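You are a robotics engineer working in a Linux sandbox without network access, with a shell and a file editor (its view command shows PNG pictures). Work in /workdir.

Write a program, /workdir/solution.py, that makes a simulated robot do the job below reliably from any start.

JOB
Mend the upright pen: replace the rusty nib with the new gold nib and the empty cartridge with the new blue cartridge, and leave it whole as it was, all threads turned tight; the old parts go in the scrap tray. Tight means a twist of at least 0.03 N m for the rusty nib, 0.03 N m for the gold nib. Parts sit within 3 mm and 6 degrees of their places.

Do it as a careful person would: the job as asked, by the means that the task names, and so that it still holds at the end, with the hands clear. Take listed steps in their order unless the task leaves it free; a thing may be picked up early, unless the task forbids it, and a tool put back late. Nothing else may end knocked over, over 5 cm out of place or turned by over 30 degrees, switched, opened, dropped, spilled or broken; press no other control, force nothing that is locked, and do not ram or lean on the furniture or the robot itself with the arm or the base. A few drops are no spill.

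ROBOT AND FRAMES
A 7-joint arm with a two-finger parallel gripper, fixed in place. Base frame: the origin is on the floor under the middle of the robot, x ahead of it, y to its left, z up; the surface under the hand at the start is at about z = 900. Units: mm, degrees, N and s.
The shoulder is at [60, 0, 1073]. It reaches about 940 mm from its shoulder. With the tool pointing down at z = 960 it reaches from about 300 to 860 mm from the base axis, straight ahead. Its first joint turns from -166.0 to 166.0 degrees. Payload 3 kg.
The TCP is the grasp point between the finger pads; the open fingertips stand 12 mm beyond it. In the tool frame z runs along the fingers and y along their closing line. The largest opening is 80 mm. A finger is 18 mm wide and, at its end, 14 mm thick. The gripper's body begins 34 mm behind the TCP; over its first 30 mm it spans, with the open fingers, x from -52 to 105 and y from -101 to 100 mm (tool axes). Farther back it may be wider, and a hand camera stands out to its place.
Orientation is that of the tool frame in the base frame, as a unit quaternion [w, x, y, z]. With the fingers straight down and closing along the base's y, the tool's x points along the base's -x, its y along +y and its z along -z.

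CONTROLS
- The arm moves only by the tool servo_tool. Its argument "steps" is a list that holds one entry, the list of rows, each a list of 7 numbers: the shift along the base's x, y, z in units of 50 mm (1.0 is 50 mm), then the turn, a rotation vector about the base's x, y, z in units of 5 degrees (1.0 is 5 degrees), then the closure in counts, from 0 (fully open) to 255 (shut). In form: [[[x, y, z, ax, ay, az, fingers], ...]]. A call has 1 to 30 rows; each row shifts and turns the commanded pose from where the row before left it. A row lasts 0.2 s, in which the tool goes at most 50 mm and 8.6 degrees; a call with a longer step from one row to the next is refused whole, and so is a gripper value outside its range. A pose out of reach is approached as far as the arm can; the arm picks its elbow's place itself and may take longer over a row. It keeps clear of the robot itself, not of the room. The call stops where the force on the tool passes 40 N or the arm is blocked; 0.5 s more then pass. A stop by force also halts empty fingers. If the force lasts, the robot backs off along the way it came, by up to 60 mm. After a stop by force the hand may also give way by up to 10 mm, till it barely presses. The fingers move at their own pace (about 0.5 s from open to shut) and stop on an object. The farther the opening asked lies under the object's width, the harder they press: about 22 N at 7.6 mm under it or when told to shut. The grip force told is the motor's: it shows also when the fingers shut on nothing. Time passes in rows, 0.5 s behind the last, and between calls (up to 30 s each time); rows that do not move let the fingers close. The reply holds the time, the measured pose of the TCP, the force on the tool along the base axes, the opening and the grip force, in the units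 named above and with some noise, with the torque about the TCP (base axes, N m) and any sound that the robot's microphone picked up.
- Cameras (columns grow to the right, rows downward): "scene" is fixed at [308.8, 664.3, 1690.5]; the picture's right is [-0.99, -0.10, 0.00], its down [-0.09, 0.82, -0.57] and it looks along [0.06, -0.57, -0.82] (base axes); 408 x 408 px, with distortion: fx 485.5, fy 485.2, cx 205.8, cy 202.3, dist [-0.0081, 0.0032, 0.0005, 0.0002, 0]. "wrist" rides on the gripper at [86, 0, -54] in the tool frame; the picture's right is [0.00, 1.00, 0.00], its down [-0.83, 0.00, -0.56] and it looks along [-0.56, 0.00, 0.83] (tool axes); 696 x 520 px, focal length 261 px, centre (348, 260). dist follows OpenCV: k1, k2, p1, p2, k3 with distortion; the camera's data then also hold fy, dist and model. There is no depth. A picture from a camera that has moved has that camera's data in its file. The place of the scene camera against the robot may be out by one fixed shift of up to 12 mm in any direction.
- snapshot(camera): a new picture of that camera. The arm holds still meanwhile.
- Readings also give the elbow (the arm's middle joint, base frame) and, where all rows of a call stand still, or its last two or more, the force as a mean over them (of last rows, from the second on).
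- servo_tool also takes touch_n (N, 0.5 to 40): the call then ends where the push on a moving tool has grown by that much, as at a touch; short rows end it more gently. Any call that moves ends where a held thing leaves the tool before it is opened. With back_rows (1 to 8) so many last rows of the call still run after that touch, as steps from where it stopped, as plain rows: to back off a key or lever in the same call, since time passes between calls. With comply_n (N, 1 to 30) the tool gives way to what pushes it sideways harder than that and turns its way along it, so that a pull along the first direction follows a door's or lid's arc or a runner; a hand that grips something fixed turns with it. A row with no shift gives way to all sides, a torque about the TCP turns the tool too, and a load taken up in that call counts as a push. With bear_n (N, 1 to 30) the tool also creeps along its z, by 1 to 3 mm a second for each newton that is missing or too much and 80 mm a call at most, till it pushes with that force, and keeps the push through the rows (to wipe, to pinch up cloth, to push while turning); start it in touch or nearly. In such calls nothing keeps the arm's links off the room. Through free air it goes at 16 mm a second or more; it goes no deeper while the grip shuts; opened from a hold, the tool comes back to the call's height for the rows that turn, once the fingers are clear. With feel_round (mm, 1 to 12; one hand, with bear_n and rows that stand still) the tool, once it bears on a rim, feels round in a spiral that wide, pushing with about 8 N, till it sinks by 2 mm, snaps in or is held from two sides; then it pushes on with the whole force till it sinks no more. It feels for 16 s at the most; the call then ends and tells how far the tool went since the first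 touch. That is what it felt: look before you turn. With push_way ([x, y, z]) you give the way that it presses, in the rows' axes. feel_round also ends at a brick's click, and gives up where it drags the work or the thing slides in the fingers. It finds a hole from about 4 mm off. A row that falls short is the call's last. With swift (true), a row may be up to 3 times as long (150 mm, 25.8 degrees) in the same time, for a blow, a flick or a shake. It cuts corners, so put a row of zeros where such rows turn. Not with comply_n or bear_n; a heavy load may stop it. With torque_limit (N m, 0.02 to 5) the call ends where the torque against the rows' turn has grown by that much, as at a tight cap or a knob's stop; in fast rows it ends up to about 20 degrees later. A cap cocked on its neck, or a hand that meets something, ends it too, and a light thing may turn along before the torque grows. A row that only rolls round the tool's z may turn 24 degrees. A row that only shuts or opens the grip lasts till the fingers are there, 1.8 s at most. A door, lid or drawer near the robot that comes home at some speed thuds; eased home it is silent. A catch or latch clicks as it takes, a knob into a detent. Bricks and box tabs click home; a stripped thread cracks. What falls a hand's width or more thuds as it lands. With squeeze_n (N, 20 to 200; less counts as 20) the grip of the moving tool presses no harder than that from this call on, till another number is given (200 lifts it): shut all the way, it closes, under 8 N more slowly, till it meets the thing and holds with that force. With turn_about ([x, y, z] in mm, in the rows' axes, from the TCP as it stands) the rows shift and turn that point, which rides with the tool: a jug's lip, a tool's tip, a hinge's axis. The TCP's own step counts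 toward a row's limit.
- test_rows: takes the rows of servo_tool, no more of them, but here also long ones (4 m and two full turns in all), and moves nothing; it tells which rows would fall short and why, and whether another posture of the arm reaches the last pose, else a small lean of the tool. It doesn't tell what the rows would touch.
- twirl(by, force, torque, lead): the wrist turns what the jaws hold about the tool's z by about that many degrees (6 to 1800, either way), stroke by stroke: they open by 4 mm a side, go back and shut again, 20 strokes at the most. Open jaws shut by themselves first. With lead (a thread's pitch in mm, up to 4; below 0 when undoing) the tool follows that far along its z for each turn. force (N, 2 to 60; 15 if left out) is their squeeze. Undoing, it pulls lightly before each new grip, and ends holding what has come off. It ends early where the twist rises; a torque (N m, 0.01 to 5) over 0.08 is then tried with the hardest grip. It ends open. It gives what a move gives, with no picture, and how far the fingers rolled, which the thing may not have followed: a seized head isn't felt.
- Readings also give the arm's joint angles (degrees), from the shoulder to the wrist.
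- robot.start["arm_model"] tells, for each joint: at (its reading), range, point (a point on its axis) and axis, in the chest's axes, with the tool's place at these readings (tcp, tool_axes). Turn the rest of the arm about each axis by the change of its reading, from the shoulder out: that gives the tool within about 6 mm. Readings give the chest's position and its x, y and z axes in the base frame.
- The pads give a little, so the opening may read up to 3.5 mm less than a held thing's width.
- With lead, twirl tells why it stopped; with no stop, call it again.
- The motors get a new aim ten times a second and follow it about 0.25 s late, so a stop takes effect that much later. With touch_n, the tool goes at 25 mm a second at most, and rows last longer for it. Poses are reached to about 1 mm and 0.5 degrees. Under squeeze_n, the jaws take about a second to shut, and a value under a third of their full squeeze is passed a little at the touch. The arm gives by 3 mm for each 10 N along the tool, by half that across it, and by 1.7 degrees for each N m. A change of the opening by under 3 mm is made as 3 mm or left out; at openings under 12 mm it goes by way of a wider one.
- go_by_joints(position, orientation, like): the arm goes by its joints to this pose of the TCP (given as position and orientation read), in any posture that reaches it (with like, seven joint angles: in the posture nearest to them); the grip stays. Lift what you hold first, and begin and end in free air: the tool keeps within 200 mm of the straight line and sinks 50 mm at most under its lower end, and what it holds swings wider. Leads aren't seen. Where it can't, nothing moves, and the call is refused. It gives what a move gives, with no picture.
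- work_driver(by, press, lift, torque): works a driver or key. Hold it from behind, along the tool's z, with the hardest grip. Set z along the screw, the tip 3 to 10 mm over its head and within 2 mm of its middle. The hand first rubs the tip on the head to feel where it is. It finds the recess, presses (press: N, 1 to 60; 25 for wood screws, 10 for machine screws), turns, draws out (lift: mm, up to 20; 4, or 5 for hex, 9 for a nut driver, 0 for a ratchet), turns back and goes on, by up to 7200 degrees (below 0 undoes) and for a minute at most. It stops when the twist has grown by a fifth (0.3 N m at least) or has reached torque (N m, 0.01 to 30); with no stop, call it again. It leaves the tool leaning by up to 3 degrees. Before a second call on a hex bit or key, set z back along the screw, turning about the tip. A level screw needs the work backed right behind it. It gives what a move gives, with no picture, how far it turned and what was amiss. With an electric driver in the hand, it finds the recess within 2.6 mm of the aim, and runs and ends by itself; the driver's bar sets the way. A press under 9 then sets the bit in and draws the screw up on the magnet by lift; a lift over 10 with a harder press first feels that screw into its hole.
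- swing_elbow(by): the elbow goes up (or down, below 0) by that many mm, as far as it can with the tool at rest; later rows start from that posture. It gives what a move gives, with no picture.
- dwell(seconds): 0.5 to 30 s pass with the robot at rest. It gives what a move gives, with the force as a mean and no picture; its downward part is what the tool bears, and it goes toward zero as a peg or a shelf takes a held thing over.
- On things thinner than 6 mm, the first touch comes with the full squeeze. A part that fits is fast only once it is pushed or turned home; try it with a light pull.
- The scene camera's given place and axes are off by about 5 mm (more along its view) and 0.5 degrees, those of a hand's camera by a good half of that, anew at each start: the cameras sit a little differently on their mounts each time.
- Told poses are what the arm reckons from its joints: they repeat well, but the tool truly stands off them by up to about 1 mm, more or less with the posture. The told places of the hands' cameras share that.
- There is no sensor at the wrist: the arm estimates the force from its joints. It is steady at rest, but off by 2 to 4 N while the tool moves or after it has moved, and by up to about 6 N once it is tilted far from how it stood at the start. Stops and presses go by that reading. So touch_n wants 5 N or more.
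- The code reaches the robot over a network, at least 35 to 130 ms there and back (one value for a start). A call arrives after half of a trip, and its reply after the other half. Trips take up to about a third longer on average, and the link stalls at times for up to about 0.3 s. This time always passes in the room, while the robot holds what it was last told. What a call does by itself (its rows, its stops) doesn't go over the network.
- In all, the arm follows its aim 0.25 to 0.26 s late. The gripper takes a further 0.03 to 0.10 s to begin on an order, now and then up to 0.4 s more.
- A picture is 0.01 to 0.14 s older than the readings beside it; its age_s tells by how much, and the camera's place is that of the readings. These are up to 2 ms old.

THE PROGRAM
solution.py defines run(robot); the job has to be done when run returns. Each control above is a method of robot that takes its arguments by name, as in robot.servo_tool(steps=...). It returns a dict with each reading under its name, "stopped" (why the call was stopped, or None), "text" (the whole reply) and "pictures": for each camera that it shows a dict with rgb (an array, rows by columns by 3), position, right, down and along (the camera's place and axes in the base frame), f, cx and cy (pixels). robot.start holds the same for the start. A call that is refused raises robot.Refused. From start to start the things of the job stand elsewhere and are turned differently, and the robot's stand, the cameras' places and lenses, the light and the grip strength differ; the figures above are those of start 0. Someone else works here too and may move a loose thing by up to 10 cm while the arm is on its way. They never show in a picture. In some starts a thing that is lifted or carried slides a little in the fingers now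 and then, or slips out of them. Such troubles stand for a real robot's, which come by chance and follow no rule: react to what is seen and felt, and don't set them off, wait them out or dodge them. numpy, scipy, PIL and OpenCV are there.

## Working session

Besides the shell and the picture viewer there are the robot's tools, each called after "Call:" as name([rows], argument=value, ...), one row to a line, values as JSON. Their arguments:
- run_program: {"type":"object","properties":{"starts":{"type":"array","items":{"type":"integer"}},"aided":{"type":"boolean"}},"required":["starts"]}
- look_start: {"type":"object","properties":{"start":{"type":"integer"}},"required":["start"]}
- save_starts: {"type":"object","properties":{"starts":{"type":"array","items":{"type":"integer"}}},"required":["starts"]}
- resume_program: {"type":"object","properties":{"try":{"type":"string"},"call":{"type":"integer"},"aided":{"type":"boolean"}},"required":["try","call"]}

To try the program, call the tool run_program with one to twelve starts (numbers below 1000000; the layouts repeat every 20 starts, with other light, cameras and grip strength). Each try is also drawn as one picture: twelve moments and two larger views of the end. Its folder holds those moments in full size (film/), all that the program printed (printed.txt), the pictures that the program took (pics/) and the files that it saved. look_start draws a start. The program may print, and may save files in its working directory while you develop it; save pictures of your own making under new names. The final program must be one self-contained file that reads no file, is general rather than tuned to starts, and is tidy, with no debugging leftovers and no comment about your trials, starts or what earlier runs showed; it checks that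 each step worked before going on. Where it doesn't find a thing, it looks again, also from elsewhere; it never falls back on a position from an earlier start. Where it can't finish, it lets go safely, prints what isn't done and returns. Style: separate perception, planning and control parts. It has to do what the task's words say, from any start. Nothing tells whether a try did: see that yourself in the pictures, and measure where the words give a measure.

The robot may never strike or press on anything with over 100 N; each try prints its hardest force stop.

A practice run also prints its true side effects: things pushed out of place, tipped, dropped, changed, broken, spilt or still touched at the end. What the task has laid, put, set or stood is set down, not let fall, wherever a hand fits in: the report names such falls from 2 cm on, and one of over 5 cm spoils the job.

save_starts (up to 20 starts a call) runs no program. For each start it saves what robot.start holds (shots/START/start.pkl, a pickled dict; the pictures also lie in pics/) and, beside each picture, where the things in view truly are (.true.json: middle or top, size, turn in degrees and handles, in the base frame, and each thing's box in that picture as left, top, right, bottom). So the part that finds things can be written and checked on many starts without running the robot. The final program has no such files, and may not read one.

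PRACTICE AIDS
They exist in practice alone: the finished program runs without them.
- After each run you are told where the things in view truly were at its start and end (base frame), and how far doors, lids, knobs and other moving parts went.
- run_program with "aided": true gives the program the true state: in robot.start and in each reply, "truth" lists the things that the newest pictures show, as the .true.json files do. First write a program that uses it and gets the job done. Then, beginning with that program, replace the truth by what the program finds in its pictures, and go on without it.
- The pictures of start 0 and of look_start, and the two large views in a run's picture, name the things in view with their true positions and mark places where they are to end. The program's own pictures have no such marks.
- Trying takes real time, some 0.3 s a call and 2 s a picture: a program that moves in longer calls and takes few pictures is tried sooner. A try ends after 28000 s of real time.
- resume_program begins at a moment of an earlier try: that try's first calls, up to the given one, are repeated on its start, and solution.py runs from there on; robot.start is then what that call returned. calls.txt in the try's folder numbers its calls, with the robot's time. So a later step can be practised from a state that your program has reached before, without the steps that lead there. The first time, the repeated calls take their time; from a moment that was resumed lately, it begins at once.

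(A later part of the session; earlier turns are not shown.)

```bash
cd /workdir; cat src/b_see.py
```

```text
# ---------------------------------------------------------------------------------------------
# Perception
# ---------------------------------------------------------------------------------------------

def ramp(value, low, high):
    return np.clip((value - low) / (high - low), 0, 1)


def grid(centre, reach, step):
    """Places on the floor plane in a square round a point."""
    x, y = np.meshgrid(*[np.arange(-reach, reach + 1e-6, step)] * 2)
    return np.column_stack([x.ravel() + centre[0], y.ravel() + centre[1], np.zeros(x.size)])


def ring(radius, z, count=12):
    return np.array([heading(angle) * radius + UP * z for angle in np.arange(count) * 360 / count])


class View:
    """One picture and its camera. mount is the camera's shift and turn off its told place, hand the tool's pose."""

    def __init__(self, picture, mount=None, hand=None):
        self.mount, self.hand = np.zeros(6) if mount is None else mount, hand
        self.origin = np.array(picture["position"], float)
        self.axes = np.column_stack([picture["right"], picture["down"], picture["along"]])
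        self.focal, self.centre = picture["f"], np.array([picture["cx"], picture["cy"]])
        rgb = cv2.GaussianBlur(picture["rgb"].astype(np.float32), (0, 0), 0.7)
        red, green, blue = np.log(rgb + 6).transpose(2, 0, 1)
        self.maps = {
            "green": rgb[..., 1].copy(),
            "dark": -green,
            "pale": 2.5 * green,
            "warm": red - blue,
            "red": ramp(red - green, 0.55, 0.8) * ramp(blue - green, -0.8, -0.5),
            "blue": ramp(blue - np.maximum(red, green), 0.2, 0.55),
            "gold": ramp(green - blue, 0.65, 0.95),
            "tint": np.hypot(red - green, blue - green),
        }

    def project(self, points, mount=None):
        """Pixels of points; NaN for points behind the camera."""
        mount = self.mount if mount is None else mount
        local = ((points - self.origin) @ self.axes - mount[:3]) @ turn(mount[3:])
        depth = np.where(local[..., 2:] > 10, local[..., 2:], np.nan)
        return self.centre + self.focal * local[..., :2] / depth

    def at(self, name, pixels):
        """A map's values at pixels; NaN outside the picture."""
        flat = np.nan_to_num(pixels.reshape(-1, 2), nan=-9.0) - 0.5
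        values = map_coordinates(self.maps[name], flat.T[::-1], order=1, cval=np.nan)
        return values.reshape(pixels.shape[:-1])

    def sample(self, name, points):
        return self.at(name, self.project(points))

    def across(self, points):
        """Level directions square to the lines of sight."""
        way = np.cross(UP, points - self.origin)
        return way / (np.linalg.norm(way, axis=-1, keepdims=True) + 1e-9)


def mean_seen(values, least=0.5):
    """Mean over the first axis of what is in the picture; NaN where too little is."""
    values = np.asarray(values)
    seen = np.isfinite(values)
    mean = np.nansum(values, axis=0) / np.maximum(seen.sum(axis=0), 1)
    return np.where(seen.mean(axis=0) >= least, mean, np.nan)


def rod_score(view, rod, places):
    """How well a rod or a hole stands out from what is beside it, at each place; 1 at best."""
    if rod.low == rod.high:
        inside, beside = (mean_seen(view.sample(rod.colour, places + ring(radius, rod.low, 8)[:, None]), 1)
                          for radius in (rod.radius / 2, rod.radius + 4))
        return np.clip(inside - beside, -1, 1)
    aside = view.across(places) * (1.6 * rod.radius + 3)
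    axis = places + UP * np.linspace(rod.low, rod.high, 8)[:, None, None]
    beside = np.maximum(view.sample(rod.colour, axis + aside), view.sample(rod.colour, axis - aside))
    return mean_seen(np.clip(view.sample(rod.colour, axis) - beside, -1, 1), 0.9)


def spot_pen(views, near, reach):
    """The capped pen: a red bar that rises from a dark stand."""
    places = grid(near, reach, min(4, reach / 20))
    whole = Rod("red", 8, STAND_TOP + 4, CAP.home + CAP.length - 2)
    scores = np.nan_to_num(mean_seen([rod_score(view, whole, places) for view in views]))
    places, scores = places[scores > 0.3], scores[scores > 0.3]
    stand, bench = (mean_seen([mean_seen(view.sample("dark", places + points[:, None])) for view in views])
                    for points in (ring(24, STAND_TOP), ring(75, BENCH)))
    scores = np.nan_to_num(scores * ramp(stand - bench, 0.1, 0.5))
    return places[scores.argmax()] if np.any(scores > 0.3) else None


def spot_block(views, looks, near, reach, pen):
    """Middle and direction of the spares block, from the view that shows its row of seats best.

    looks pairs each seat's distance along the block with the rod that shows there.
    """
    step, found, least = 2.0, None, 0.5
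    places = grid(near, reach, step)
    size = int(np.sqrt(len(places)))
    for view in views:
        maps = [np.nan_to_num(rod_score(view, rod, places) * (apart(places, pen) > 40)).reshape(size, size)
                for _, rod in looks]
        for angle in range(0, 360, 3):
            shifts = [np.rint(-heading(angle)[1::-1] * along / step).astype(int) for along, _ in looks]
            scores = np.mean([np.roll(scores, shift, (0, 1)) for scores, shift in zip(maps, shifts)], axis=0)
            if scores.max() > least:
                found, least = (places[scores.argmax()], heading(angle)), scores.max()
    return found


def outline(rod, place, radius, view):
    """Points on a rod's two sides, or on its rim if it has no length, with their outward and along directions."""
    if rod.low == rod.high:
        out = ring(1, 0, 32)
        return at_height(place, rod.low) + out * radius, out, np.cross(UP, out)
    toward = view.origin[:2] - place[:2]
    angle = np.degrees(np.arccos(min(1, radius / np.linalg.norm(toward))))
    out = np.repeat([heading(bearing(toward) + angle), heading(bearing(toward) - angle)], 14, axis=0)
    heights = np.tile(np.linspace(rod.low, rod.high, 14), 2)
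    return at_height(place, 0) + out * radius + UP * heights[:, None], out, np.tile(UP, (28, 1))


def find_edges(view, points, out, along, window, mount):
    """Near each point of a dark thing's outline, the pixel where the picture brightens outward."""
    pixels = view.project(points, mount)
    tangent = view.project(points + along, mount) - pixels
    tangent /= np.linalg.norm(tangent, axis=1, keepdims=True)
    normal = tangent[:, ::-1] * [1, -1]
    normal *= np.sign(np.sum(normal * (view.project(points + out, mount) - pixels), axis=1))[:, None]
    steps = np.arange(-window - 1, window + 1.01, 0.125)
    profile = np.mean([view.at("green", (pixels + tangent * k)[:, None] + normal[:, None] * steps[:, None])
                       for k in (-1, 0, 1)], axis=0)
    rise = np.nan_to_num(profile[:, 16:] - profile[:, :-16])
    contrast = rise / np.nan_to_num(profile[:, :-16] + 15, nan=1)
    steps = steps[8:-8]
    near_peak = np.abs(steps - steps[contrast.argmax(axis=1)][:, None]) < 1.5
    offset = steps[np.where(near_peak, rise, 0).argmax(axis=1)]
    found = (contrast.max(axis=1) > 0.15) & (np.abs(offset) < window)
    return pixels + normal * offset[:, None], normal, found


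@dataclass(frozen=True)
class Fit:
    """Places of fitted rods, their level shift per mm of height, and the least share of an outline that was seen."""
    places: list
    slope: np.ndarray
    share: float


def fit_rods(views, rods, places, calibrate=False, leaning=False):
    """Fit a rigid group of dark upright rods, first guessed at places, to the edges in several views.

    With calibrate, the camera's mount, which the views share, is corrected too; with leaning, the rods may lean.
    """
    mount = views[0].mount
    start = np.concatenate([mount, places[0][:2], [0, 0, 0], [rod.radius for rod in rods]])
    leeway = np.array(([3] * 3 + [0.3] * 3 if calibrate else [1e-3] * 6) + [20, 20, 10]
                      + [0.2 if leaning else 1e-5] * 2 + [0.3] * len(rods))
    pairs = [(k, view) for k in range(len(rods)) for view in views]

    def place(values, k):
        return at_height(values[6:8], 0) + turn(UP * values[8]) @ (places[k] - places[0])

    def model(values, k, view):
        points, out, along = outline(rods[k], place(values, k), values[11 + k], view)
        return points + at_height(values[9:11], 0) * (points[:, 2:] - rods[k].low), out, along

    def misses(values):
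        return [np.where(found, np.sum(normal * (edge - view.project(model(values, k, view)[0], values[:6])), axis=1),
                         np.nan) for (k, view), (edge, normal, found) in zip(pairs, edges)]

    values = start
    for window in (10, 6, 3, 2) if calibrate else (6, 3, 2):
        edges = [find_edges(view, *model(values, k, view), window, values[:6]) for k, view in pairs]
        values = start + leeway * least_squares(
            lambda x: np.concatenate([np.nan_to_num(np.concatenate(misses(start + leeway * x))), x]),
            (values - start) / leeway, loss="soft_l1", f_scale=window / 6).x
    share = np.array([np.mean(np.abs(miss) < 1) for miss in misses(values)]).reshape(len(rods), -1).mean(axis=1).min()
    if calibrate and share > 0.5:
        mount[:] = values[:6]
    return Fit([place(values, k) for k in range(len(rods))], at_height(values[9:11], 0), share)


def spot_tray(views, near, reach):
    """Middle and long direction of the grey tray on the wooden bench."""
    step = 3.0
    places = grid(near, reach, step)
    greys = []
    for view in views:
        pixels = view.project(places + UP * (TRAY_FLOOR + 4))
        pixels[pixels[:, 1] > FINGERTIP_ROW] = np.nan
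        warm, dark, tint = (view.at(name, pixels) for name in ("warm", "dark", "tint"))
        greys.append(ramp(np.nanmedian(warm) - warm, 0.15, 0.3) * (1 - ramp(tint, 0.25, 0.35))
                     * (1 - ramp(dark - np.nanmedian(dark), 0.9, 1.3)))
    grey = np.nan_to_num(mean_seen(greys, 0.01)).reshape(int(np.sqrt(len(places))), -1)
    cells = grid((0, 0), 105, step)
    angles, scores = range(0, 180, 3), []
    for angle in angles:
        beyond = (np.abs(cells @ turn(UP * angle))[:, :2] - TRAY_HALF).max(axis=1)
        inside, round_it = beyond < 4, (beyond > 7) & (beyond < 22)
        kernel = (inside / inside.sum() - round_it / round_it.sum()).reshape(int(np.sqrt(len(cells))), -1)
        scores.append(cv2.filter2D(grey, -1, kernel, borderType=cv2.BORDER_CONSTANT).ravel())
    k, cell = np.unravel_index(np.argmax(scores), np.shape(scores))
    return (places[cell], angles[k]) if scores[k][cell] > 0.6 else None


def spot_clip(views, cap, foot):
    """Direction in which the gold clip stands out from an upright cap whose foot is at this height."""
    ways = ring(1, 0, 72)
    scores = []
    for view in views:
        gold = mean_seen([view.sample("gold", cap + ways * 11 + UP * (foot + z)) for z in range(36, 62, 3)])
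        scores.append(np.where(ways @ heading(bearing(view.origin - cap)) > -0.2, gold, np.nan))
    scores = np.nan_to_num(mean_seen(scores, 0.01))
    return bearing(scores ** 4 @ ways) if scores.max() > 0.3 else None


def colour_end(view, colour, start, way, lengths, aside):
    """The first of these lengths along a line at which a colour ends, on the line and beside it."""
    line = start + way * lengths[:, None]
    shown = np.mean([view.sample(colour, line + aside * k) for k in (-1, -0.5, 0, 0.5, 1)], axis=0)
    before = np.interp(lengths - 4, lengths, shown)
    ends = lengths[before - shown > 0.55]
    return ends[0] if len(ends) else np.inf


def band_height(view, pen, axis=UP):
    """Height at which the barrel's red gives way to its gold band, with the pen leaning along axis."""
    front = at_height(pen, PIVOT) + heading(bearing(view.origin - pen)) * 6.5
    return PIVOT + colour_end(view, "red", front, axis, np.arange(21, 100, 0.25), view.across(front) * 3)


def spot_foot(views, part):
    """How far beyond the TCP the held part's foot is; infinite if that cannot be seen."""
    depths = np.arange(part.hang - 16, part.hang + 26, 0.25)
    return part.trim + min(colour_end(view, part.colour, pos + rot[:, 0] * part.width / 2, rot[:, 2], depths,
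                                      rot[:, 1] * part.width / 8) for view in views for pos, rot in [view.hand])


def spot_lying(view, part, tray):
    """Whether a part lies in the tray: a bar of its colour that stands out from the floor on both sides."""
    middle, angle = tray
    cells = grid((0, 0), TRAY_HALF[0], 1.5)
    size, best = int(np.sqrt(len(cells))), 0
    floor = np.all(np.abs(cells[:, :2]) < TRAY_HALF - 4, axis=1)
    shown = view.sample(part.colour, at_height(middle, TRAY_FLOOR + part.width / 2) + cells @ turn(UP * angle).T)
    shown = np.where(floor, np.nan_to_num(shown - np.nanmedian(shown[floor])), 0).reshape(size, size)
    for way in ring(1, 0, 60)[:30]:
        along, aside = np.abs(cells @ way) < part.length / 4, cells @ np.cross(UP, way)
        strips = [along & (np.abs(aside - shift) < part.width / 4) for shift in (0, part.width, -part.width)]
        bar, left, right = (cv2.filter2D(shown, -1, (strip / strip.sum()).reshape(size, size)) for strip in strips)
        best = max(best, (bar - np.maximum(np.maximum(left, right), 0)).max())
    return best > 0.5
```

```bash
cd /workdir; cat src/c_plan.py src/d_arm.py
```

```text
# ---------------------------------------------------------------------------------------------
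# Planning
# ---------------------------------------------------------------------------------------------

YAW_RANGE = (-108, 198)                 # of the hand, from the direction in which the arm points
LAY_PITCH = 45.0


def post(place, radius, top):
    """Rows of x, y, z, radius: balls that fill an upright obstacle."""
    return np.array([[place[0], place[1], z, radius] for z in np.arange(top - radius / 2, BENCH, -6.0)])


def clearance(pos, rot, opening, balls):
    """Least distance between the hand and the obstacles."""
    reach = opening / 2
    boxes = np.array([[[-10, -reach - 15, -12], [10, reach + 15, FINGERTIP]],
                      [[-13, -reach - 26, -34], [13, reach + 26, -12]],
                      [[-52, -101, -130], [105, 101, -34]],
                      [[-75, -110, -300], [105, 110, -130]]])
    local = ((balls[:, :3] - pos) @ rot)[:, None]
    outside = np.maximum(np.maximum(boxes[:, 0] - local, local - boxes[:, 1]), 0)
    return float((np.linalg.norm(outside, axis=2) - balls[:, 3:]).min())


def yaw_choices(side):
    return side + np.arange(YAW_RANGE[0], YAW_RANGE[1] + 1, 3.0)


def choose_yaw(pos, side, opening, balls, wish, clip=None):
    """The yaw nearest to wish that leaves the hand room at pos, and keeps the pads off a cap's clip."""
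    def cost(yaw):
        room = clearance(pos, hand_frame(yaw), opening, balls)
        on_clip = 0 if clip is None else max(0, abs(wrapped(yaw - clip, 180)) - 25)
        return 3 * max(0, 14 - room) + 30 * max(0, 4 - room) + 2 * on_clip + abs(yaw - wish) / 30

    yaw = min(yaw_choices(side), key=cost)
    if clearance(pos, hand_frame(yaw), opening, balls) <= 0:
        raise Trouble("the hand has no room where it has to work")
    return yaw


def search_pattern(place, yaw, spread):
    """A place and six round it, first along the pads, which do not centre what they hold."""
    return [place] + [place + heading(yaw + angle) * spread for angle in (0, 180, 60, 240, 120, 300)]


def laying_arc(part, hang, middle, yaw):
    """TCP places from where the slanting part's foot meets the tray's floor to where it nearly lies."""
    foot = at_height(middle, TRAY_FLOOR + part.width / 2) - heading(yaw) * part.length / 2
    flattest = np.degrees(np.arcsin(min(26 / hang, np.sin(np.radians(LAY_PITCH)))))
    slopes = np.radians(np.linspace(90 - LAY_PITCH, flattest, 8))
    return [foot + hang * (heading(yaw) * np.cos(slope) + UP * np.sin(slope)) for slope in slopes]


def laying_plans(part, hang, tray, aside, side, balls):
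    """Yaws and arcs that lay a part into the tray, this far from its middle, the best first.

    The wrist leans the way that the yaw points. Sideways is best: toward the robot it runs out of travel,
    and away from it there may be tall things on the bench.
    """
    middle, angle = tray
    plans = []
    for yaw in side + np.arange(YAW_RANGE[0], YAW_RANGE[1] + 1, 9.0):
        arc = laying_arc(part, hang, middle + heading(angle) * aside, yaw)
        ends = middle + heading(angle) * aside + np.outer([-1, 1], heading(yaw)) * (part.length / 2 + part.width)
        inside = (TRAY_HALF - np.abs((ends - middle) @ turn(UP * angle))[:, :2]).min()
        room = min(clearance(pos, hand_frame(yaw, LAY_PITCH), part.width + 14, balls) for pos in (arc[0], arc[-1]))
        if inside > 0 and room > 8:
            outward = np.cos(np.radians(yaw - side))
            plans.append((max(0, 25 - room) + max(0, 8 - inside) + max(12 * outward, -40 * outward), yaw, arc))
    return [plan[1:] for plan in sorted(plans, key=lambda plan: plan[0])]


# ---------------------------------------------------------------------------------------------
# Control: the arm
# ---------------------------------------------------------------------------------------------

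class Arm:
    """Turns poses into servo rows and keeps track of the commanded pose, which rows build on."""

    ROW_MM, ROW_DEG, MAX_ROWS = 50.0, 5.0, 30

    def __init__(self, robot):
        self.robot = robot
        self.closure = 0
        self.shoulder = np.add(robot.start["chest position"], robot.start["arm_model"]["point"][0])
        self.take(robot.start)
        self.aim_here()

    def take(self, reply):
        self.reply = reply
        self.pos = np.array(reply["position"], float)
        w, x, y, z = reply["orientation"]
        self.rot = Rotation.from_quat([x, y, z, w]).as_matrix()
        self.force = np.array(reply.get("mean force", reply["wrist_force"]), float)
        self.width = reply["width"]

    def aim_here(self):
        self.aim_pos, self.aim_rot = self.pos.copy(), self.rot.copy()

    def side(self, point):
        """Direction in which a point lies from the shoulder."""
        return bearing(point - self.shoulder)

    @property
    def yaw(self):
        """The hand's turn about the vertical, counted through the whole range of the last joint."""
        rough = self.side(self.pos) - self.reply["joint angles"][6]
        return rough + wrapped(bearing(self.aim_rot[:, 1]) - 90 - rough)

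    def follow(self, poses, rest=0, **options):
        """One row for each pose, then rows at rest. Tells whether nothing stopped the arm."""
        rows = []
        for pos, rot in poses:
            shift, twist = (pos - self.aim_pos) / self.ROW_MM, turn_between(self.aim_rot, rot) / self.ROW_DEG
            rows.append([*map(float, shift), *map(float, twist), self.closure])
            self.aim_pos, self.aim_rot = np.array(pos, float), rot
        rows += [[0.0] * 6 + [self.closure]] * rest
        for first in range(0, len(rows), self.MAX_ROWS):
            self.take(self.robot.servo_tool(steps=[rows[first:first + self.MAX_ROWS]], **options))
            if self.reply["stopped"] or "out of reach" in self.reply["text"]:
                self.aim_here()
                return False
        return True

    def line(self, pos=None, rot=None, step=25.0, start=None):
        """Poses along a straight line from the commanded pose (or from start)."""
        pos0, rot0 = start or (self.aim_pos, self.aim_rot)
        shift = np.zeros(3) if pos is None else pos - pos0
        twist = np.zeros(3) if rot is None else turn_between(rot0, rot)
        count = int(np.ceil(max(np.linalg.norm(shift) / step, np.linalg.norm(twist) / 8, 1e-6)))
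        return [(pos0 + shift * k / count, turn(twist * k / count) @ rot0) for k in range(1, count + 1)]

    def move(self, pos=None, rot=None, step=25.0, rest=0, **options):
        return self.follow(self.line(pos, rot, step), rest, **options)

    def shift(self, by, step=25.0, rest=0, **options):
        return self.move(self.aim_pos + by, None, step, rest, **options)

    def roll(self, angle, advance=0.0, step=15.0):
        """Turn about the tool's own axis (anticlockwise from above) while backing along it."""
        pos, rot, axis = self.aim_pos, self.aim_rot, -self.aim_rot[:, 2]
        count = max(1, int(np.ceil(abs(angle) / step)))
        return self.follow([(pos + axis * advance * k / count, turn(axis * angle * k / count) @ rot)
                            for k in range(1, count + 1)])

    def twirl(self, angle, torque):
        """Tighten what the jaws hold, and let go. Tells whether it took this torque and hardly turned."""
        self.take(self.robot.twirl(by=angle, force=60, torque=torque, lead=1.0))
        self.aim_here()
        return "rose to the torque" in str(self.reply["stopped"]) and abs(self.reply["fingers rolled"]) < 15

    def feel_round(self, width):
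        """Bear on a rim and feel for the hole in a spiral this wide."""
        self.follow([], rest=3, bear_n=8, feel_round=width)
        self.aim_here()

    def can_reach(self, yaw, poses):
        """Whether the arm could turn to this yaw on its way to the first pose and go on through the others."""
        rows, (pos, rot) = [], (self.aim_pos, self.aim_rot)
        for k, (next_pos, next_rot) in enumerate(poses):
            twist = turn_between(rot, next_rot) if k else UP * (yaw - self.yaw)
            rows.append([*map(float, (next_pos - pos) / self.ROW_MM), *map(float, twist / self.ROW_DEG), self.closure])
            pos, rot = next_pos, next_rot
        return "would fall short" not in self.robot.test_rows(steps=[rows])

    def by_joints(self, pos, yaw, like):
        x, y, z, w = Rotation.from_matrix(hand_frame(yaw)).as_quat()
        self.take(self.robot.go_by_joints(position=[*map(float, pos)], orientation=[*map(float, (w, x, y, z))],
                                          like=[*map(float, like)]))
        self.aim_here()
        if self.reply["stopped"]:
            raise Trouble("the arm was stopped on its way")

    def reach_out(self, pos, yaw):
        """Go to a pose high over the bench and stand there with the elbow upright."""
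        side = self.side(pos)
        if self.can_reach(self.yaw, [(pos, self.aim_rot)]):
            self.move(pos)
        else:
            self.round_the_mast(side)
        self.by_joints(pos, yaw, [side, -10, 0, 115, 0, 77, side - yaw])

    def round_the_mast(self, side):
        """Back away from the mast on the robot's stand, fold the arm and swing it through to the front."""
        def place(angle, radius):
            return self.shoulder + heading(angle) * radius + UP * 150

        self.shift(heading(bearing(self.pos - self.reply["elbow"]) + 90) * 150 - UP * 20)
        self.by_joints(place(190, 410) - UP * 25, 80, [120, -40, 50, 125, 35, 95, 110])
        for angle in (160, side):
            self.by_joints(place(angle, 110), angle - 90, [angle, -81, 0, 148, 0, 113, 90])

    def travel(self, pos, yaw, height):
        """Rise to this height, cross to above pos while turning to this yaw, and sink to pos."""
        height = max(height, pos[2])
        yaw0 = self.yaw
        poses = self.line(at_height(self.aim_pos, max(height, self.aim_pos[2])))
        poses += self.line(None, hand_frame(yaw0), start=poses[-1])
        start, way = poses[-1][0], at_height(pos, height) - poses[-1][0]
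        count = int(np.ceil(max(np.linalg.norm(way) / 30, abs(yaw - yaw0) / 8, 1)))
        poses += [(start + way * k, hand_frame(yaw0 + (yaw - yaw0) * k)) for k in np.arange(1, count + 1) / count]
        poses += self.line(pos, start=poses[-1])
        if not self.follow(poses, rest=1):
            raise Trouble("the arm could not get to where it has to work")

    def settle(self, pos, rot, tip=0.0, within=0.7):
        """In free air, creep until the point this far along the fingers is where that pose puts it."""
        goal = pos + rot[:, 2] * tip
        for _ in range(6):
            miss = goal - (self.pos + self.rot[:, 2] * tip)
            twist = turn_between(self.rot, rot)
            if np.linalg.norm(miss[:2]) < within and abs(miss[2]) < 1 and np.linalg.norm(twist) < 0.7:
                break
            twist = twist * (np.linalg.norm(twist) > 0.45)
            swing = np.cross(np.radians(twist), self.rot[:, 2] * tip)
            self.move(self.aim_pos + 0.6 * (miss - swing), turn(twist) @ self.aim_rot, rest=1)
        self.aim_pos, self.aim_rot = self.pos + miss, self.rot.copy()

    def open(self, width):
        """Set the opening; fingers that cling to what they held are asked for more."""
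        for asked in range(int(width), 81, 8):
            self.closure = int(round(255 * (1 - asked / 80)))
            self.follow([], rest=2)
            if self.width > width - 3:
                return
        raise Trouble("the fingers do not open")

    def shut(self):
        self.closure = 255
        self.follow([], rest=4)
```

```bash
cd /workdir; cat src/e_job.py
```

```text
# ---------------------------------------------------------------------------------------------
# Control: the job
# ---------------------------------------------------------------------------------------------

class Job:
    """The steps of the repair, and what is known about where things stand."""

    STROKE = 250.0

    def __init__(self, robot):
        self.robot, self.arm = robot, Arm(robot)
        self.mount = np.zeros(6)
        self.pen = self.socket = self.block = self.tray = self.clip = None
        self.pen_top = CAP.home + CAP.length
        self.seated = {NEW_CARTRIDGE, NEW_NIB}
        self.held, self.hang = None, 0.0
        self.cap_turn = 0.0

    # ---- what stands where ----

    def seat(self, part):
        middle, way = self.block
        return middle + way * SEATS[part].along

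    def seat_look(self, part):
        return SEATS[part].filled if part in self.seated else SEATS[part].empty

    def obstacles(self, but=None):
        """Everything that stands up from the bench, except what stands at the place but."""
        posts = [(self.pen, 9, self.pen_top)]
        posts += [(self.pen + spoke, 10, STAND_TOP - 4) for spoke in ring(34, 0, 10)]
        posts += [(self.seat(part), part.width / 2 + 2, SEATS[part].floor + part.length) for part in self.seated]
        middle, way = self.block
        posts += [(middle + way * along + np.cross(UP, way) * aside, 9, BLOCK_TOP - 4)
                  for along in range(-58, 59, 14) for aside in (-15, 15)]
        return np.vstack([post(*entry) for entry in posts if but is None or apart(entry[0], but) > 8])

    @property
    def cruise(self):
        """Height at which the hand and what it holds pass over everything."""
        tallest = max(self.pen_top, SEATS[NEW_NIB].floor + NEW_NIB.length)
        return max(BENCH + 165, tallest + (self.hang + 25 if self.held else FINGERTIP + 16))

    def easy_yaw(self, place):
        """The hand's yaw, or the nearest one that is well within the wrist's range at this place."""
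        side = self.arm.side(place)
        return float(np.clip(self.arm.yaw, side - 90, side + 180))

    # ---- looking ----

    def look(self):
        return View(self.robot.snapshot(camera="wrist")["pictures"]["wrist"], self.mount, (self.arm.pos, self.arm.rot))

    def look_from(self, place, yaws, higher=0.0):
        views = []
        for yaw in yaws:
            self.arm.travel(at_height(place, self.cruise + higher), yaw, self.cruise)
            views.append(self.look())
        return views

    def look_round(self, place, higher=0.0):
        """Views from above a place from four sides."""
        yaws = self.arm.side(place) + np.array([-90, 0, 90, 180])
        return self.look_from(place, yaws if self.arm.yaw < yaws.mean() else yaws[::-1], higher)

    def look_twice(self, place, yaw):
        """Views from above a place from two sides, the last at this yaw."""
        firsts = [first for first in (yaw - 80, yaw + 80) if YAW_RANGE[0] < first - self.arm.side(place) < YAW_RANGE[1]]
        return self.look_from(place, [min(firsts, key=lambda first: abs(first - self.arm.yaw)), yaw])

    def find_pen(self):
        """Get a rough place on which two pictures agree, then measure the pen from above."""
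        arm = self.arm
        hint = spot_pen([View(self.robot.start["pictures"]["scene"])], arm.shoulder, 850)
        guesses = [] if hint is None else [hint]
        for side in [arm.side(guess) for guess in guesses] + [50, 75, 25, 0, -25, -50, -75]:
            arm.reach_out(at_height(arm.shoulder + heading(side) * 350, BENCH + 330), side)
            pen = spot_pen([self.look()], arm.pos, 450)
            if pen is None:
                continue
            if any(apart(pen, guess) < 45 for guess in guesses):
                views = self.look_round(pen)
                pen = spot_pen(views, pen, 30)
                if pen is not None:
                    fit = fit_rods(views, [CAPPED_PEN, BARREL], [pen, pen], calibrate=True)
                    self.pen = self.socket = fit.places[0]
                    self.clip = spot_clip(views, self.pen, CAP.home)
                    if fit.share > 0.5 and self.clip is not None:
                        return views
            else:
                guesses.append(pen)
        raise Trouble("the pen was not found")

    def find_block(self, views, near):
        """Find the spares block in these views or else from higher up, and measure it from above."""
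        looks = [(SEATS[part].along, self.seat_look(part)) for part in SEATS]
        for higher in (90, 170, None):
            self.block = spot_block(views, looks, near, 330, self.pen)
            if self.block:
                views = self.look_round(self.block[0])
                self.block = spot_block(views, looks, self.block[0], 80, self.pen)
            if self.block:
                fit = fit_rods(views, [rod for _, rod in looks], [self.seat(part) for part in SEATS], calibrate=True)
                self.block = fit.places[1], heading(bearing(fit.places[0] - fit.places[1]))
                if fit.share > 0.5:
                    return
            if higher:
                views = self.look_round(near, higher)
        raise Trouble("the spares block was not found")

    def find_tray(self, views, near):
        """Find the tray in these views or else from higher up."""
        for higher in (90, 170, None):
            self.tray = spot_tray(views, near, 330)
            if self.tray:
                return
            if higher:
                views = self.look_round(near, higher)
        raise Trouble("the scrap tray was not found")

    def measure_tray(self):
        """From right above, since it may have been moved. Returns the view."""
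        for _ in range(3):
            middle = self.tray[0]
            views = self.look_from(middle, [self.easy_yaw(middle)])
            self.find_tray(views, middle)
            if apart(self.tray[0], middle) < 20:
                return views[0]
        raise Trouble("the scrap tray does not stay where it was seen")

    def measure_seat(self, part, clip=None):
        """Place of a seat in the block, or of the part in it, and the yaw to work there at."""
        for _ in range(3):
            place = self.seat(part)
            yaw = choose_yaw(at_height(place, SEATS[part].floor + part.hang), self.arm.side(place), part.opening,
                             self.obstacles(but=place), self.arm.yaw, clip)
            views = self.look_twice(place, yaw)
            self.measure_held(views)
            fit = fit_rods(views, [self.seat_look(part)], [place])
            if fit.share > 0.6 and apart(fit.places[0], place) < 4:
                return fit.places[0], yaw
            self.find_block(views, place)
        raise Trouble(f"the place of the {part.name} in the spares block was not found")

    def measure_barrel(self, yaw):
        """The barrel has play in the stand, so it is measured anew each time. If it leans, returns which way."""
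        for look in (lambda: self.look_twice(self.socket, yaw), lambda: self.look_round(self.socket)):
            views = look()
            self.measure_held(views)
            fit = fit_rods(views, [BARREL], [self.socket], leaning=True)
            lean = fit.places[0] + fit.slope * (MOUTH - BARREL.low) - self.socket
            leans = np.linalg.norm(lean) > 2.4 and not self.held
            if not leans:
                fit = fit_rods(views, [BARREL], fit.places)
            if fit.share > 0.5 and apart(fit.places[0], self.socket) < 4:
                self.pen = fit.places[0]
                return lean if leans else None
        raise Trouble("the barrel does not stand in its stand")

    def measure_held(self, views):
        """Make sure that a carried part is still there, and note its new hang if it has slid."""
        if self.held:
            self.check_held()
            hang = spot_foot(views, self.held)
            if 3.5 < abs(hang - self.hang) < np.inf:
                self.hang = hang

    # ---- handling ----

    def holds(self, part):
        return -2.5 < self.arm.width - part.width < 1.8

    def check_held(self):
        if not self.holds(self.held):
            part, self.held = self.held, None
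            raise Trouble(f"the {part.name} slipped out of the fingers")

    @property
    def foot(self):
        """Height of the held part's foot."""
        return self.arm.pos[2] - self.hang

    def grip(self, part, pos, yaw):
        """Come down round a standing part and shut the fingers. Tells whether they hold it."""
        arm = self.arm
        arm.open(part.width + 14)
        over = at_height(pos, pos[2] - part.hang + part.length + FINGERTIP + 10)
        arm.travel(over, yaw, self.cruise if apart(arm.pos, pos) > 5 else over[2])
        if arm.move(pos, step=5, touch_n=10):
            arm.settle(pos, hand_frame(yaw))
            arm.shut()
            if self.holds(part):
                return True
            arm.open(part.width + 14)
        arm.move(over)
        return False

    def lift(self, part):
        """Carry the gripped part straight up, clear of everything."""
        self.held, self.hang = part, part.hang
        self.arm.move(at_height(self.arm.aim_pos, self.cruise), step=12)
        self.check_held()

    def release(self, part):
        self.arm.open(part.opening)
        self.held = None

    def lean(self, force, angle, limit):
        """Tip the gripped pen along the closing line, from this angle on, until it binds with this force."""
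        arm = self.arm
        pivot, pos, rot, way = at_height(self.pen, PIVOT), arm.aim_pos, arm.aim_rot, arm.aim_rot[:, 1]
        unloaded = arm.force @ way
        while True:
            tip = turn(np.cross(UP, way) * angle)
            arm.move(pivot + tip @ (pos - pivot), tip @ rot, step=3, rest=2)
            if unloaded - arm.force @ way >= force or angle >= limit:
                return angle
            angle += 0.75

    def straighten(self):
        """Undo a lean."""
        height = PIVOT + np.linalg.norm(self.arm.aim_pos - at_height(self.pen, PIVOT))
        self.arm.move(at_height(self.pen, height), hand_frame(self.arm.yaw), step=3)

    def band(self):
        """Height of the barrel's band; a leaning hand tips the barrel about half as far as itself."""
        return band_height(self.look(), self.pen, (UP - self.arm.aim_rot[:, 2]) / 2)

    def regrip(self, part, angle, height):
        """Let go of a part in the pen, roll back by this angle and grip it again."""
        arm = self.arm
        yaw = arm.yaw + angle
        arm.open(part.width + 14)
        arm.roll(angle, step=22)
        arm.settle(at_height(self.pen, height), hand_frame(yaw))
        arm.shut()
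        if not self.holds(part):
            raise Trouble(f"the {part.name} could not be gripped again")

    def lower(self, place, yaw, start, end, force):
        """Lower the held part's foot from one height toward another, until it meets with this force."""
        arm, over = self.arm, at_height(place, start + self.hang)
        if apart(arm.pos, place) > 6 or self.foot > start + 6:
            arm.travel(over, yaw, self.cruise)
        else:
            arm.move(at_height(arm.aim_pos, over[2]))
        arm.settle(over, hand_frame(yaw), self.hang, within=0.45)
        arm.move(at_height(arm.aim_pos, end + self.hang - 2 - 0.3 * force), step=2, touch_n=force)
        self.check_held()

    def lower_onto_pen(self, yaw, passed, force=7):
        """Lower the held part onto the pen until its foot is under the height passed; if it lands sooner, try beside."""
        for spread in (1.2, 1.6, 2.4):
            self.measure_barrel(yaw)
            start = self.pen_top + 8
            for aim in search_pattern(self.pen, yaw, spread):
                self.lower(aim, yaw, start, passed, force + spread - 1.2)
                if self.foot < passed:
                    return
                start = self.foot + 4
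        raise Trouble(f"the {self.held.name} does not go onto the pen")

    def park_cap(self):
        """Stand the held cap in its close hole in the spares block; returns the hand's yaw."""
        floor = SEATS[CAP].floor
        for _ in range(5):
            hole, yaw = self.measure_seat(CAP)
            self.lower(hole, yaw, BLOCK_TOP + 8, floor - 4, 7)
            if self.foot > floor + 6:
                self.arm.feel_round(3)
            if self.foot < floor + 6:
                self.release(CAP)
                self.seated.add(CAP)
                return yaw
        raise Trouble("the cap does not go into the spares block")

    def stand_pen(self, yaw):
        """Measure the pen, and set it upright between the flat pads should it have been left leaning."""
        arm, grip = self.arm, at_height(self.socket, max(LEDGE, self.pen_top - 28))
        for _ in range(4):
            lean = self.measure_barrel(yaw)
            if lean is None:
                return
            across = min(yaw_choices(arm.side(self.socket)),
                         key=lambda choice: abs(wrapped(choice - bearing(lean) - 90, 180)) + abs(choice - yaw) / 30)
            arm.open(46)
            arm.travel(at_height(grip, self.pen_top + FINGERTIP + 8), across, arm.aim_pos[2])
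            arm.move(grip, step=5, touch_n=10)
            arm.settle(grip, hand_frame(across), within=0.45)
            arm.shut()
            arm.shift(-UP * 8, step=1, touch_n=5)
            arm.open(46)
        raise Trouble("the pen does not stay upright")

    def push_down(self, height, force, step=1.5):
        """Sink until the push has grown to this force, expected with the TCP at this height."""
        self.arm.move(at_height(self.arm.aim_pos, height - 8 - 0.3 * force), step=step, touch_n=force)

    def press_home(self, part, foot):
        """Press the released part's top with the shut fingertips; their height tells whether it is home."""
        arm, height = self.arm, part.home + part.length + FINGERTIP
        over = at_height(self.pen, foot + part.length + FINGERTIP + 10)
        arm.move(over + UP * 8)
        arm.shut()
        for force in (22, 30, 38):
            arm.settle(over, arm.aim_rot)
            self.push_down(height, force)
            proud = arm.pos[2] - height
            arm.move(over)
            if abs(proud) < 2:
                return
        raise Trouble(f"the {part.name} stands {proud:.1f} mm off its seat")

    def pull_off(self, part, yaw, force, limit, stages):
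        """Pull a push-fitted part off the barrel, which the lean holds back."""
        arm, pos = self.arm, at_height(self.pen, part.home + part.hang)
        for attempt in range(4):
            if not self.grip(part, pos, yaw):
                pos = pos + UP * (arm.width > part.width)
                continue
            self.lean(force + 4 * attempt, 4, limit + attempt)
            start, axis, band = arm.aim_pos, -arm.aim_rot[:, 2], self.band()
            if all(arm.move(start + axis * length, step=4) and self.band() < band + 4 for length in stages):
                self.straighten()
                if self.holds(part):
                    return
            else:
                arm.move(start, step=2, touch_n=30)
                self.straighten()
        raise Trouble(f"the {part.name} does not come off")

    def take_from_block(self, part, clip=None):
        """Lift a part out of its seat; returns the hand's yaw."""
        for _ in range(3):
            place, yaw = self.measure_seat(part, clip)
            if self.grip(part, at_height(place, SEATS[part].floor + part.hang), yaw):
                self.seated.remove(part)
                self.lift(part)
                return yaw
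        raise Trouble(f"the {part.name} could not be taken from the spares block")

    def lay_in_tray(self, aside):
        """Lay the held part into the tray, this far from its middle."""
        arm, part = self.arm, self.held
        self.measure_tray()
        self.check_held()
        side = arm.side(self.tray[0])
        for yaw, arc in laying_plans(part, self.hang, self.tray, aside, side, self.obstacles()):
            over, rot = at_height(arc[0], self.cruise), hand_frame(yaw, LAY_PITCH)
            steeper = hand_frame(yaw, LAY_PITCH + 8)
            if arm.can_reach(yaw, [(over, hand_frame(yaw)), (over, rot), (arc[0], rot), (arc[-1], steeper)]):
                break
        else:
            raise Trouble("the hand has no room at the scrap tray")
        arm.travel(over, yaw, self.cruise)
        arm.move(over, rot)
        arm.move(arc[0] + UP * 20, step=15)
        arm.follow(arm.line(arc[0], step=4) + [(pos, rot) for pos in arc[1:]], touch_n=15)
        if arm.pos[2] > arc[0][2] + 20:
            raise Trouble(f"the {part.name} did not get into the tray")
        self.release(part)
        arm.move(at_height(arm.aim_pos, self.cruise), step=15)
        arm.move(None, hand_frame(yaw))

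    def scrap(self, aside):
        """Lay the held part into the tray and see that it lies there."""
        part = self.held
        self.lay_in_tray(aside)
        if not (spot_lying(self.measure_tray(), part, self.tray)
                or any(spot_lying(view, part, self.tray) for view in self.look_round(self.tray[0]))):
            print(f"Not done: the {part.name} is not seen in the scrap tray.")

    # ---- the steps ----

    def survey(self):
        views = self.find_pen()
        self.find_block(views, self.pen)
        self.find_tray(views, self.pen)

    def take_cap_off(self):
        arm = self.arm
        yaw = choose_yaw(at_height(self.pen, CAP.home + CAP.hang), arm.side(self.pen), CAP.opening,
                         self.obstacles(but=self.pen), arm.yaw, self.clip)
        self.pull_off(CAP, yaw, 11, 7.5, [14])
        self.pen_top = OLD_NIB.home + OLD_NIB.length
        self.lift(CAP)
        self.cap_turn = self.park_cap() - yaw - bearing(self.block[1])

    def unscrew_old_nib(self):
        arm, height = self.arm, OLD_NIB.home + OLD_NIB.hang
        yaw = arm.side(self.pen) - 75
        self.stand_pen(yaw)
        if not any(self.grip(OLD_NIB, at_height(self.pen, height), yaw) for _ in range(2)):
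            raise Trouble("the rusty nib could not be gripped")
        band, angle = self.band(), 4
        for stroke in range(1, 16):
            angle = self.lean(7 if stroke < 7 else 12, angle, 8 if stroke < 7 else 10)
            arm.roll(self.STROKE, self.STROKE / 360)
            if stroke * self.STROKE > THREAD_TURN:
                arm.shift(-arm.aim_rot[:, 2] * 4, step=2)
                self.straighten()
                arm.shift(UP * 8, step=4)
                if self.band() < band + 4 and self.holds(OLD_NIB):
                    self.pen_top = OLD_CARTRIDGE.home + OLD_CARTRIDGE.length
                    self.lift(OLD_NIB)
                    return self.scrap(20)
                arm.shift(-UP * 12, step=2, touch_n=8)
            else:
                self.straighten()
            self.regrip(OLD_NIB, -self.STROKE, height + min(stroke * self.STROKE, THREAD_TURN) / 360)
        raise Trouble("the rusty nib does not come off")

    def pull_old_cartridge(self):
        yaw = self.easy_yaw(self.pen)
        self.stand_pen(yaw)
        self.pull_off(OLD_CARTRIDGE, yaw, 7, 8.5, [10, 30, 58])
        self.pen_top = MOUTH
        self.lift(OLD_CARTRIDGE)
        self.scrap(-20)

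    def fit_new_cartridge(self):
        arm = self.arm
        self.stand_pen(self.easy_yaw(self.pen))
        self.take_from_block(NEW_CARTRIDGE)
        self.lower_onto_pen(self.easy_yaw(self.pen), LEDGE - 8, force=24)
        arm.move(at_height(arm.aim_pos, MOUTH + FINGERTIP + 30), step=2.5, rest=2, touch_n=32)
        arm.move(at_height(arm.aim_pos, MOUTH + FINGERTIP), step=2.5, touch_n=32)
        if self.foot > LEDGE - 15:
            raise Trouble("the blue cartridge jams in the barrel")
        self.release(NEW_CARTRIDGE)
        self.pen_top = NEW_CARTRIDGE.home + NEW_CARTRIDGE.length
        self.press_home(NEW_CARTRIDGE, self.foot)

    def screw_new_nib(self):
        arm, height = self.arm, NEW_NIB.home + NEW_NIB.hang
        self.stand_pen(self.easy_yaw(self.pen))
        self.take_from_block(NEW_NIB)
        yaw = arm.side(self.pen) + 165
        self.lower_onto_pen(yaw, MOUTH + 6)
        self.push_down(NEW_NIB.home + self.hang + 3, 5, step=1)
        self.held, self.pen_top = None, NEW_NIB.home + NEW_NIB.length + 3
        angle, strokes = 4, int(THREAD_TURN // self.STROKE)
        for stroke in range(1, strokes + 1):
            angle = self.lean(3, angle, 6)
            arm.roll(-self.STROKE, -self.STROKE / 360)
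            self.straighten()
            self.regrip(NEW_NIB, self.STROKE, height + (THREAD_TURN - stroke * self.STROKE) / 360)
        for attempt in range(12):
            angle = self.lean(min(4 + attempt, 9), angle - 0.75, min(7.5 + attempt / 2, 10))
            tight = arm.twirl(45, 0.055)
            arm.open(NEW_NIB.width + 14)
            self.straighten()
            self.regrip(NEW_NIB, 0 if tight else yaw - arm.yaw, height)
            if tight:
                self.pen_top = NEW_NIB.home + NEW_NIB.length
                return self.release(NEW_NIB)
        raise Trouble("the gold nib does not get tight")

    def put_cap_on(self):
        arm = self.arm
        self.stand_pen(self.easy_yaw(self.pen))
        self.measure_seat(CAP)
        turned = self.cap_turn + bearing(self.block[1])
        yaw = self.take_from_block(CAP, self.clip + turned) - turned
        yaw = min(yaw_choices(arm.side(self.pen)), key=lambda choice: abs(wrapped(choice - yaw)))
        self.lower_onto_pen(yaw, MOUTH + 16)
        self.push_down(CAP.home + self.hang, 26)
        self.release(CAP)
        self.pen_top = CAP.home + CAP.length
        self.press_home(CAP, self.foot)
        self.stand_pen(self.easy_yaw(self.pen))

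    def stand_clear(self):
        """Lay down what is still carried, let go of anything else and rise."""
        arm = self.arm
        if self.held:
            try:
                name = self.held.name
                self.lay_in_tray(0)
                print(f"The {name} was laid into the scrap tray.")
            except (Trouble, self.robot.Refused) as trouble:
                print(f"It could not be laid down: {trouble}.")
        if not self.held and arm.closure == 255:
            arm.open(34)
        arm.move(at_height(arm.aim_pos, max(arm.aim_pos[2], self.cruise + 70)))


def run(robot):
    job = Job(robot)
    steps = [("finding the things", job.survey),
             ("taking the cap off", job.take_cap_off),
             ("scrapping the rusty nib", job.unscrew_old_nib),
             ("scrapping the empty cartridge", job.pull_old_cartridge),
             ("fitting the blue cartridge", job.fit_new_cartridge),
             ("screwing the gold nib tight", job.screw_new_nib),
             ("putting the cap on", job.put_cap_on)]
    for done, (_, step) in enumerate(steps):
        try:
            step()
        except (Trouble, robot.Refused) as trouble:
            print(f"Stopped: {trouble}. Not done: {', '.join(name for name, _ in steps[done:])}.")
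            break
    else:
        print("The pen is mended.")
    job.stand_clear()
```

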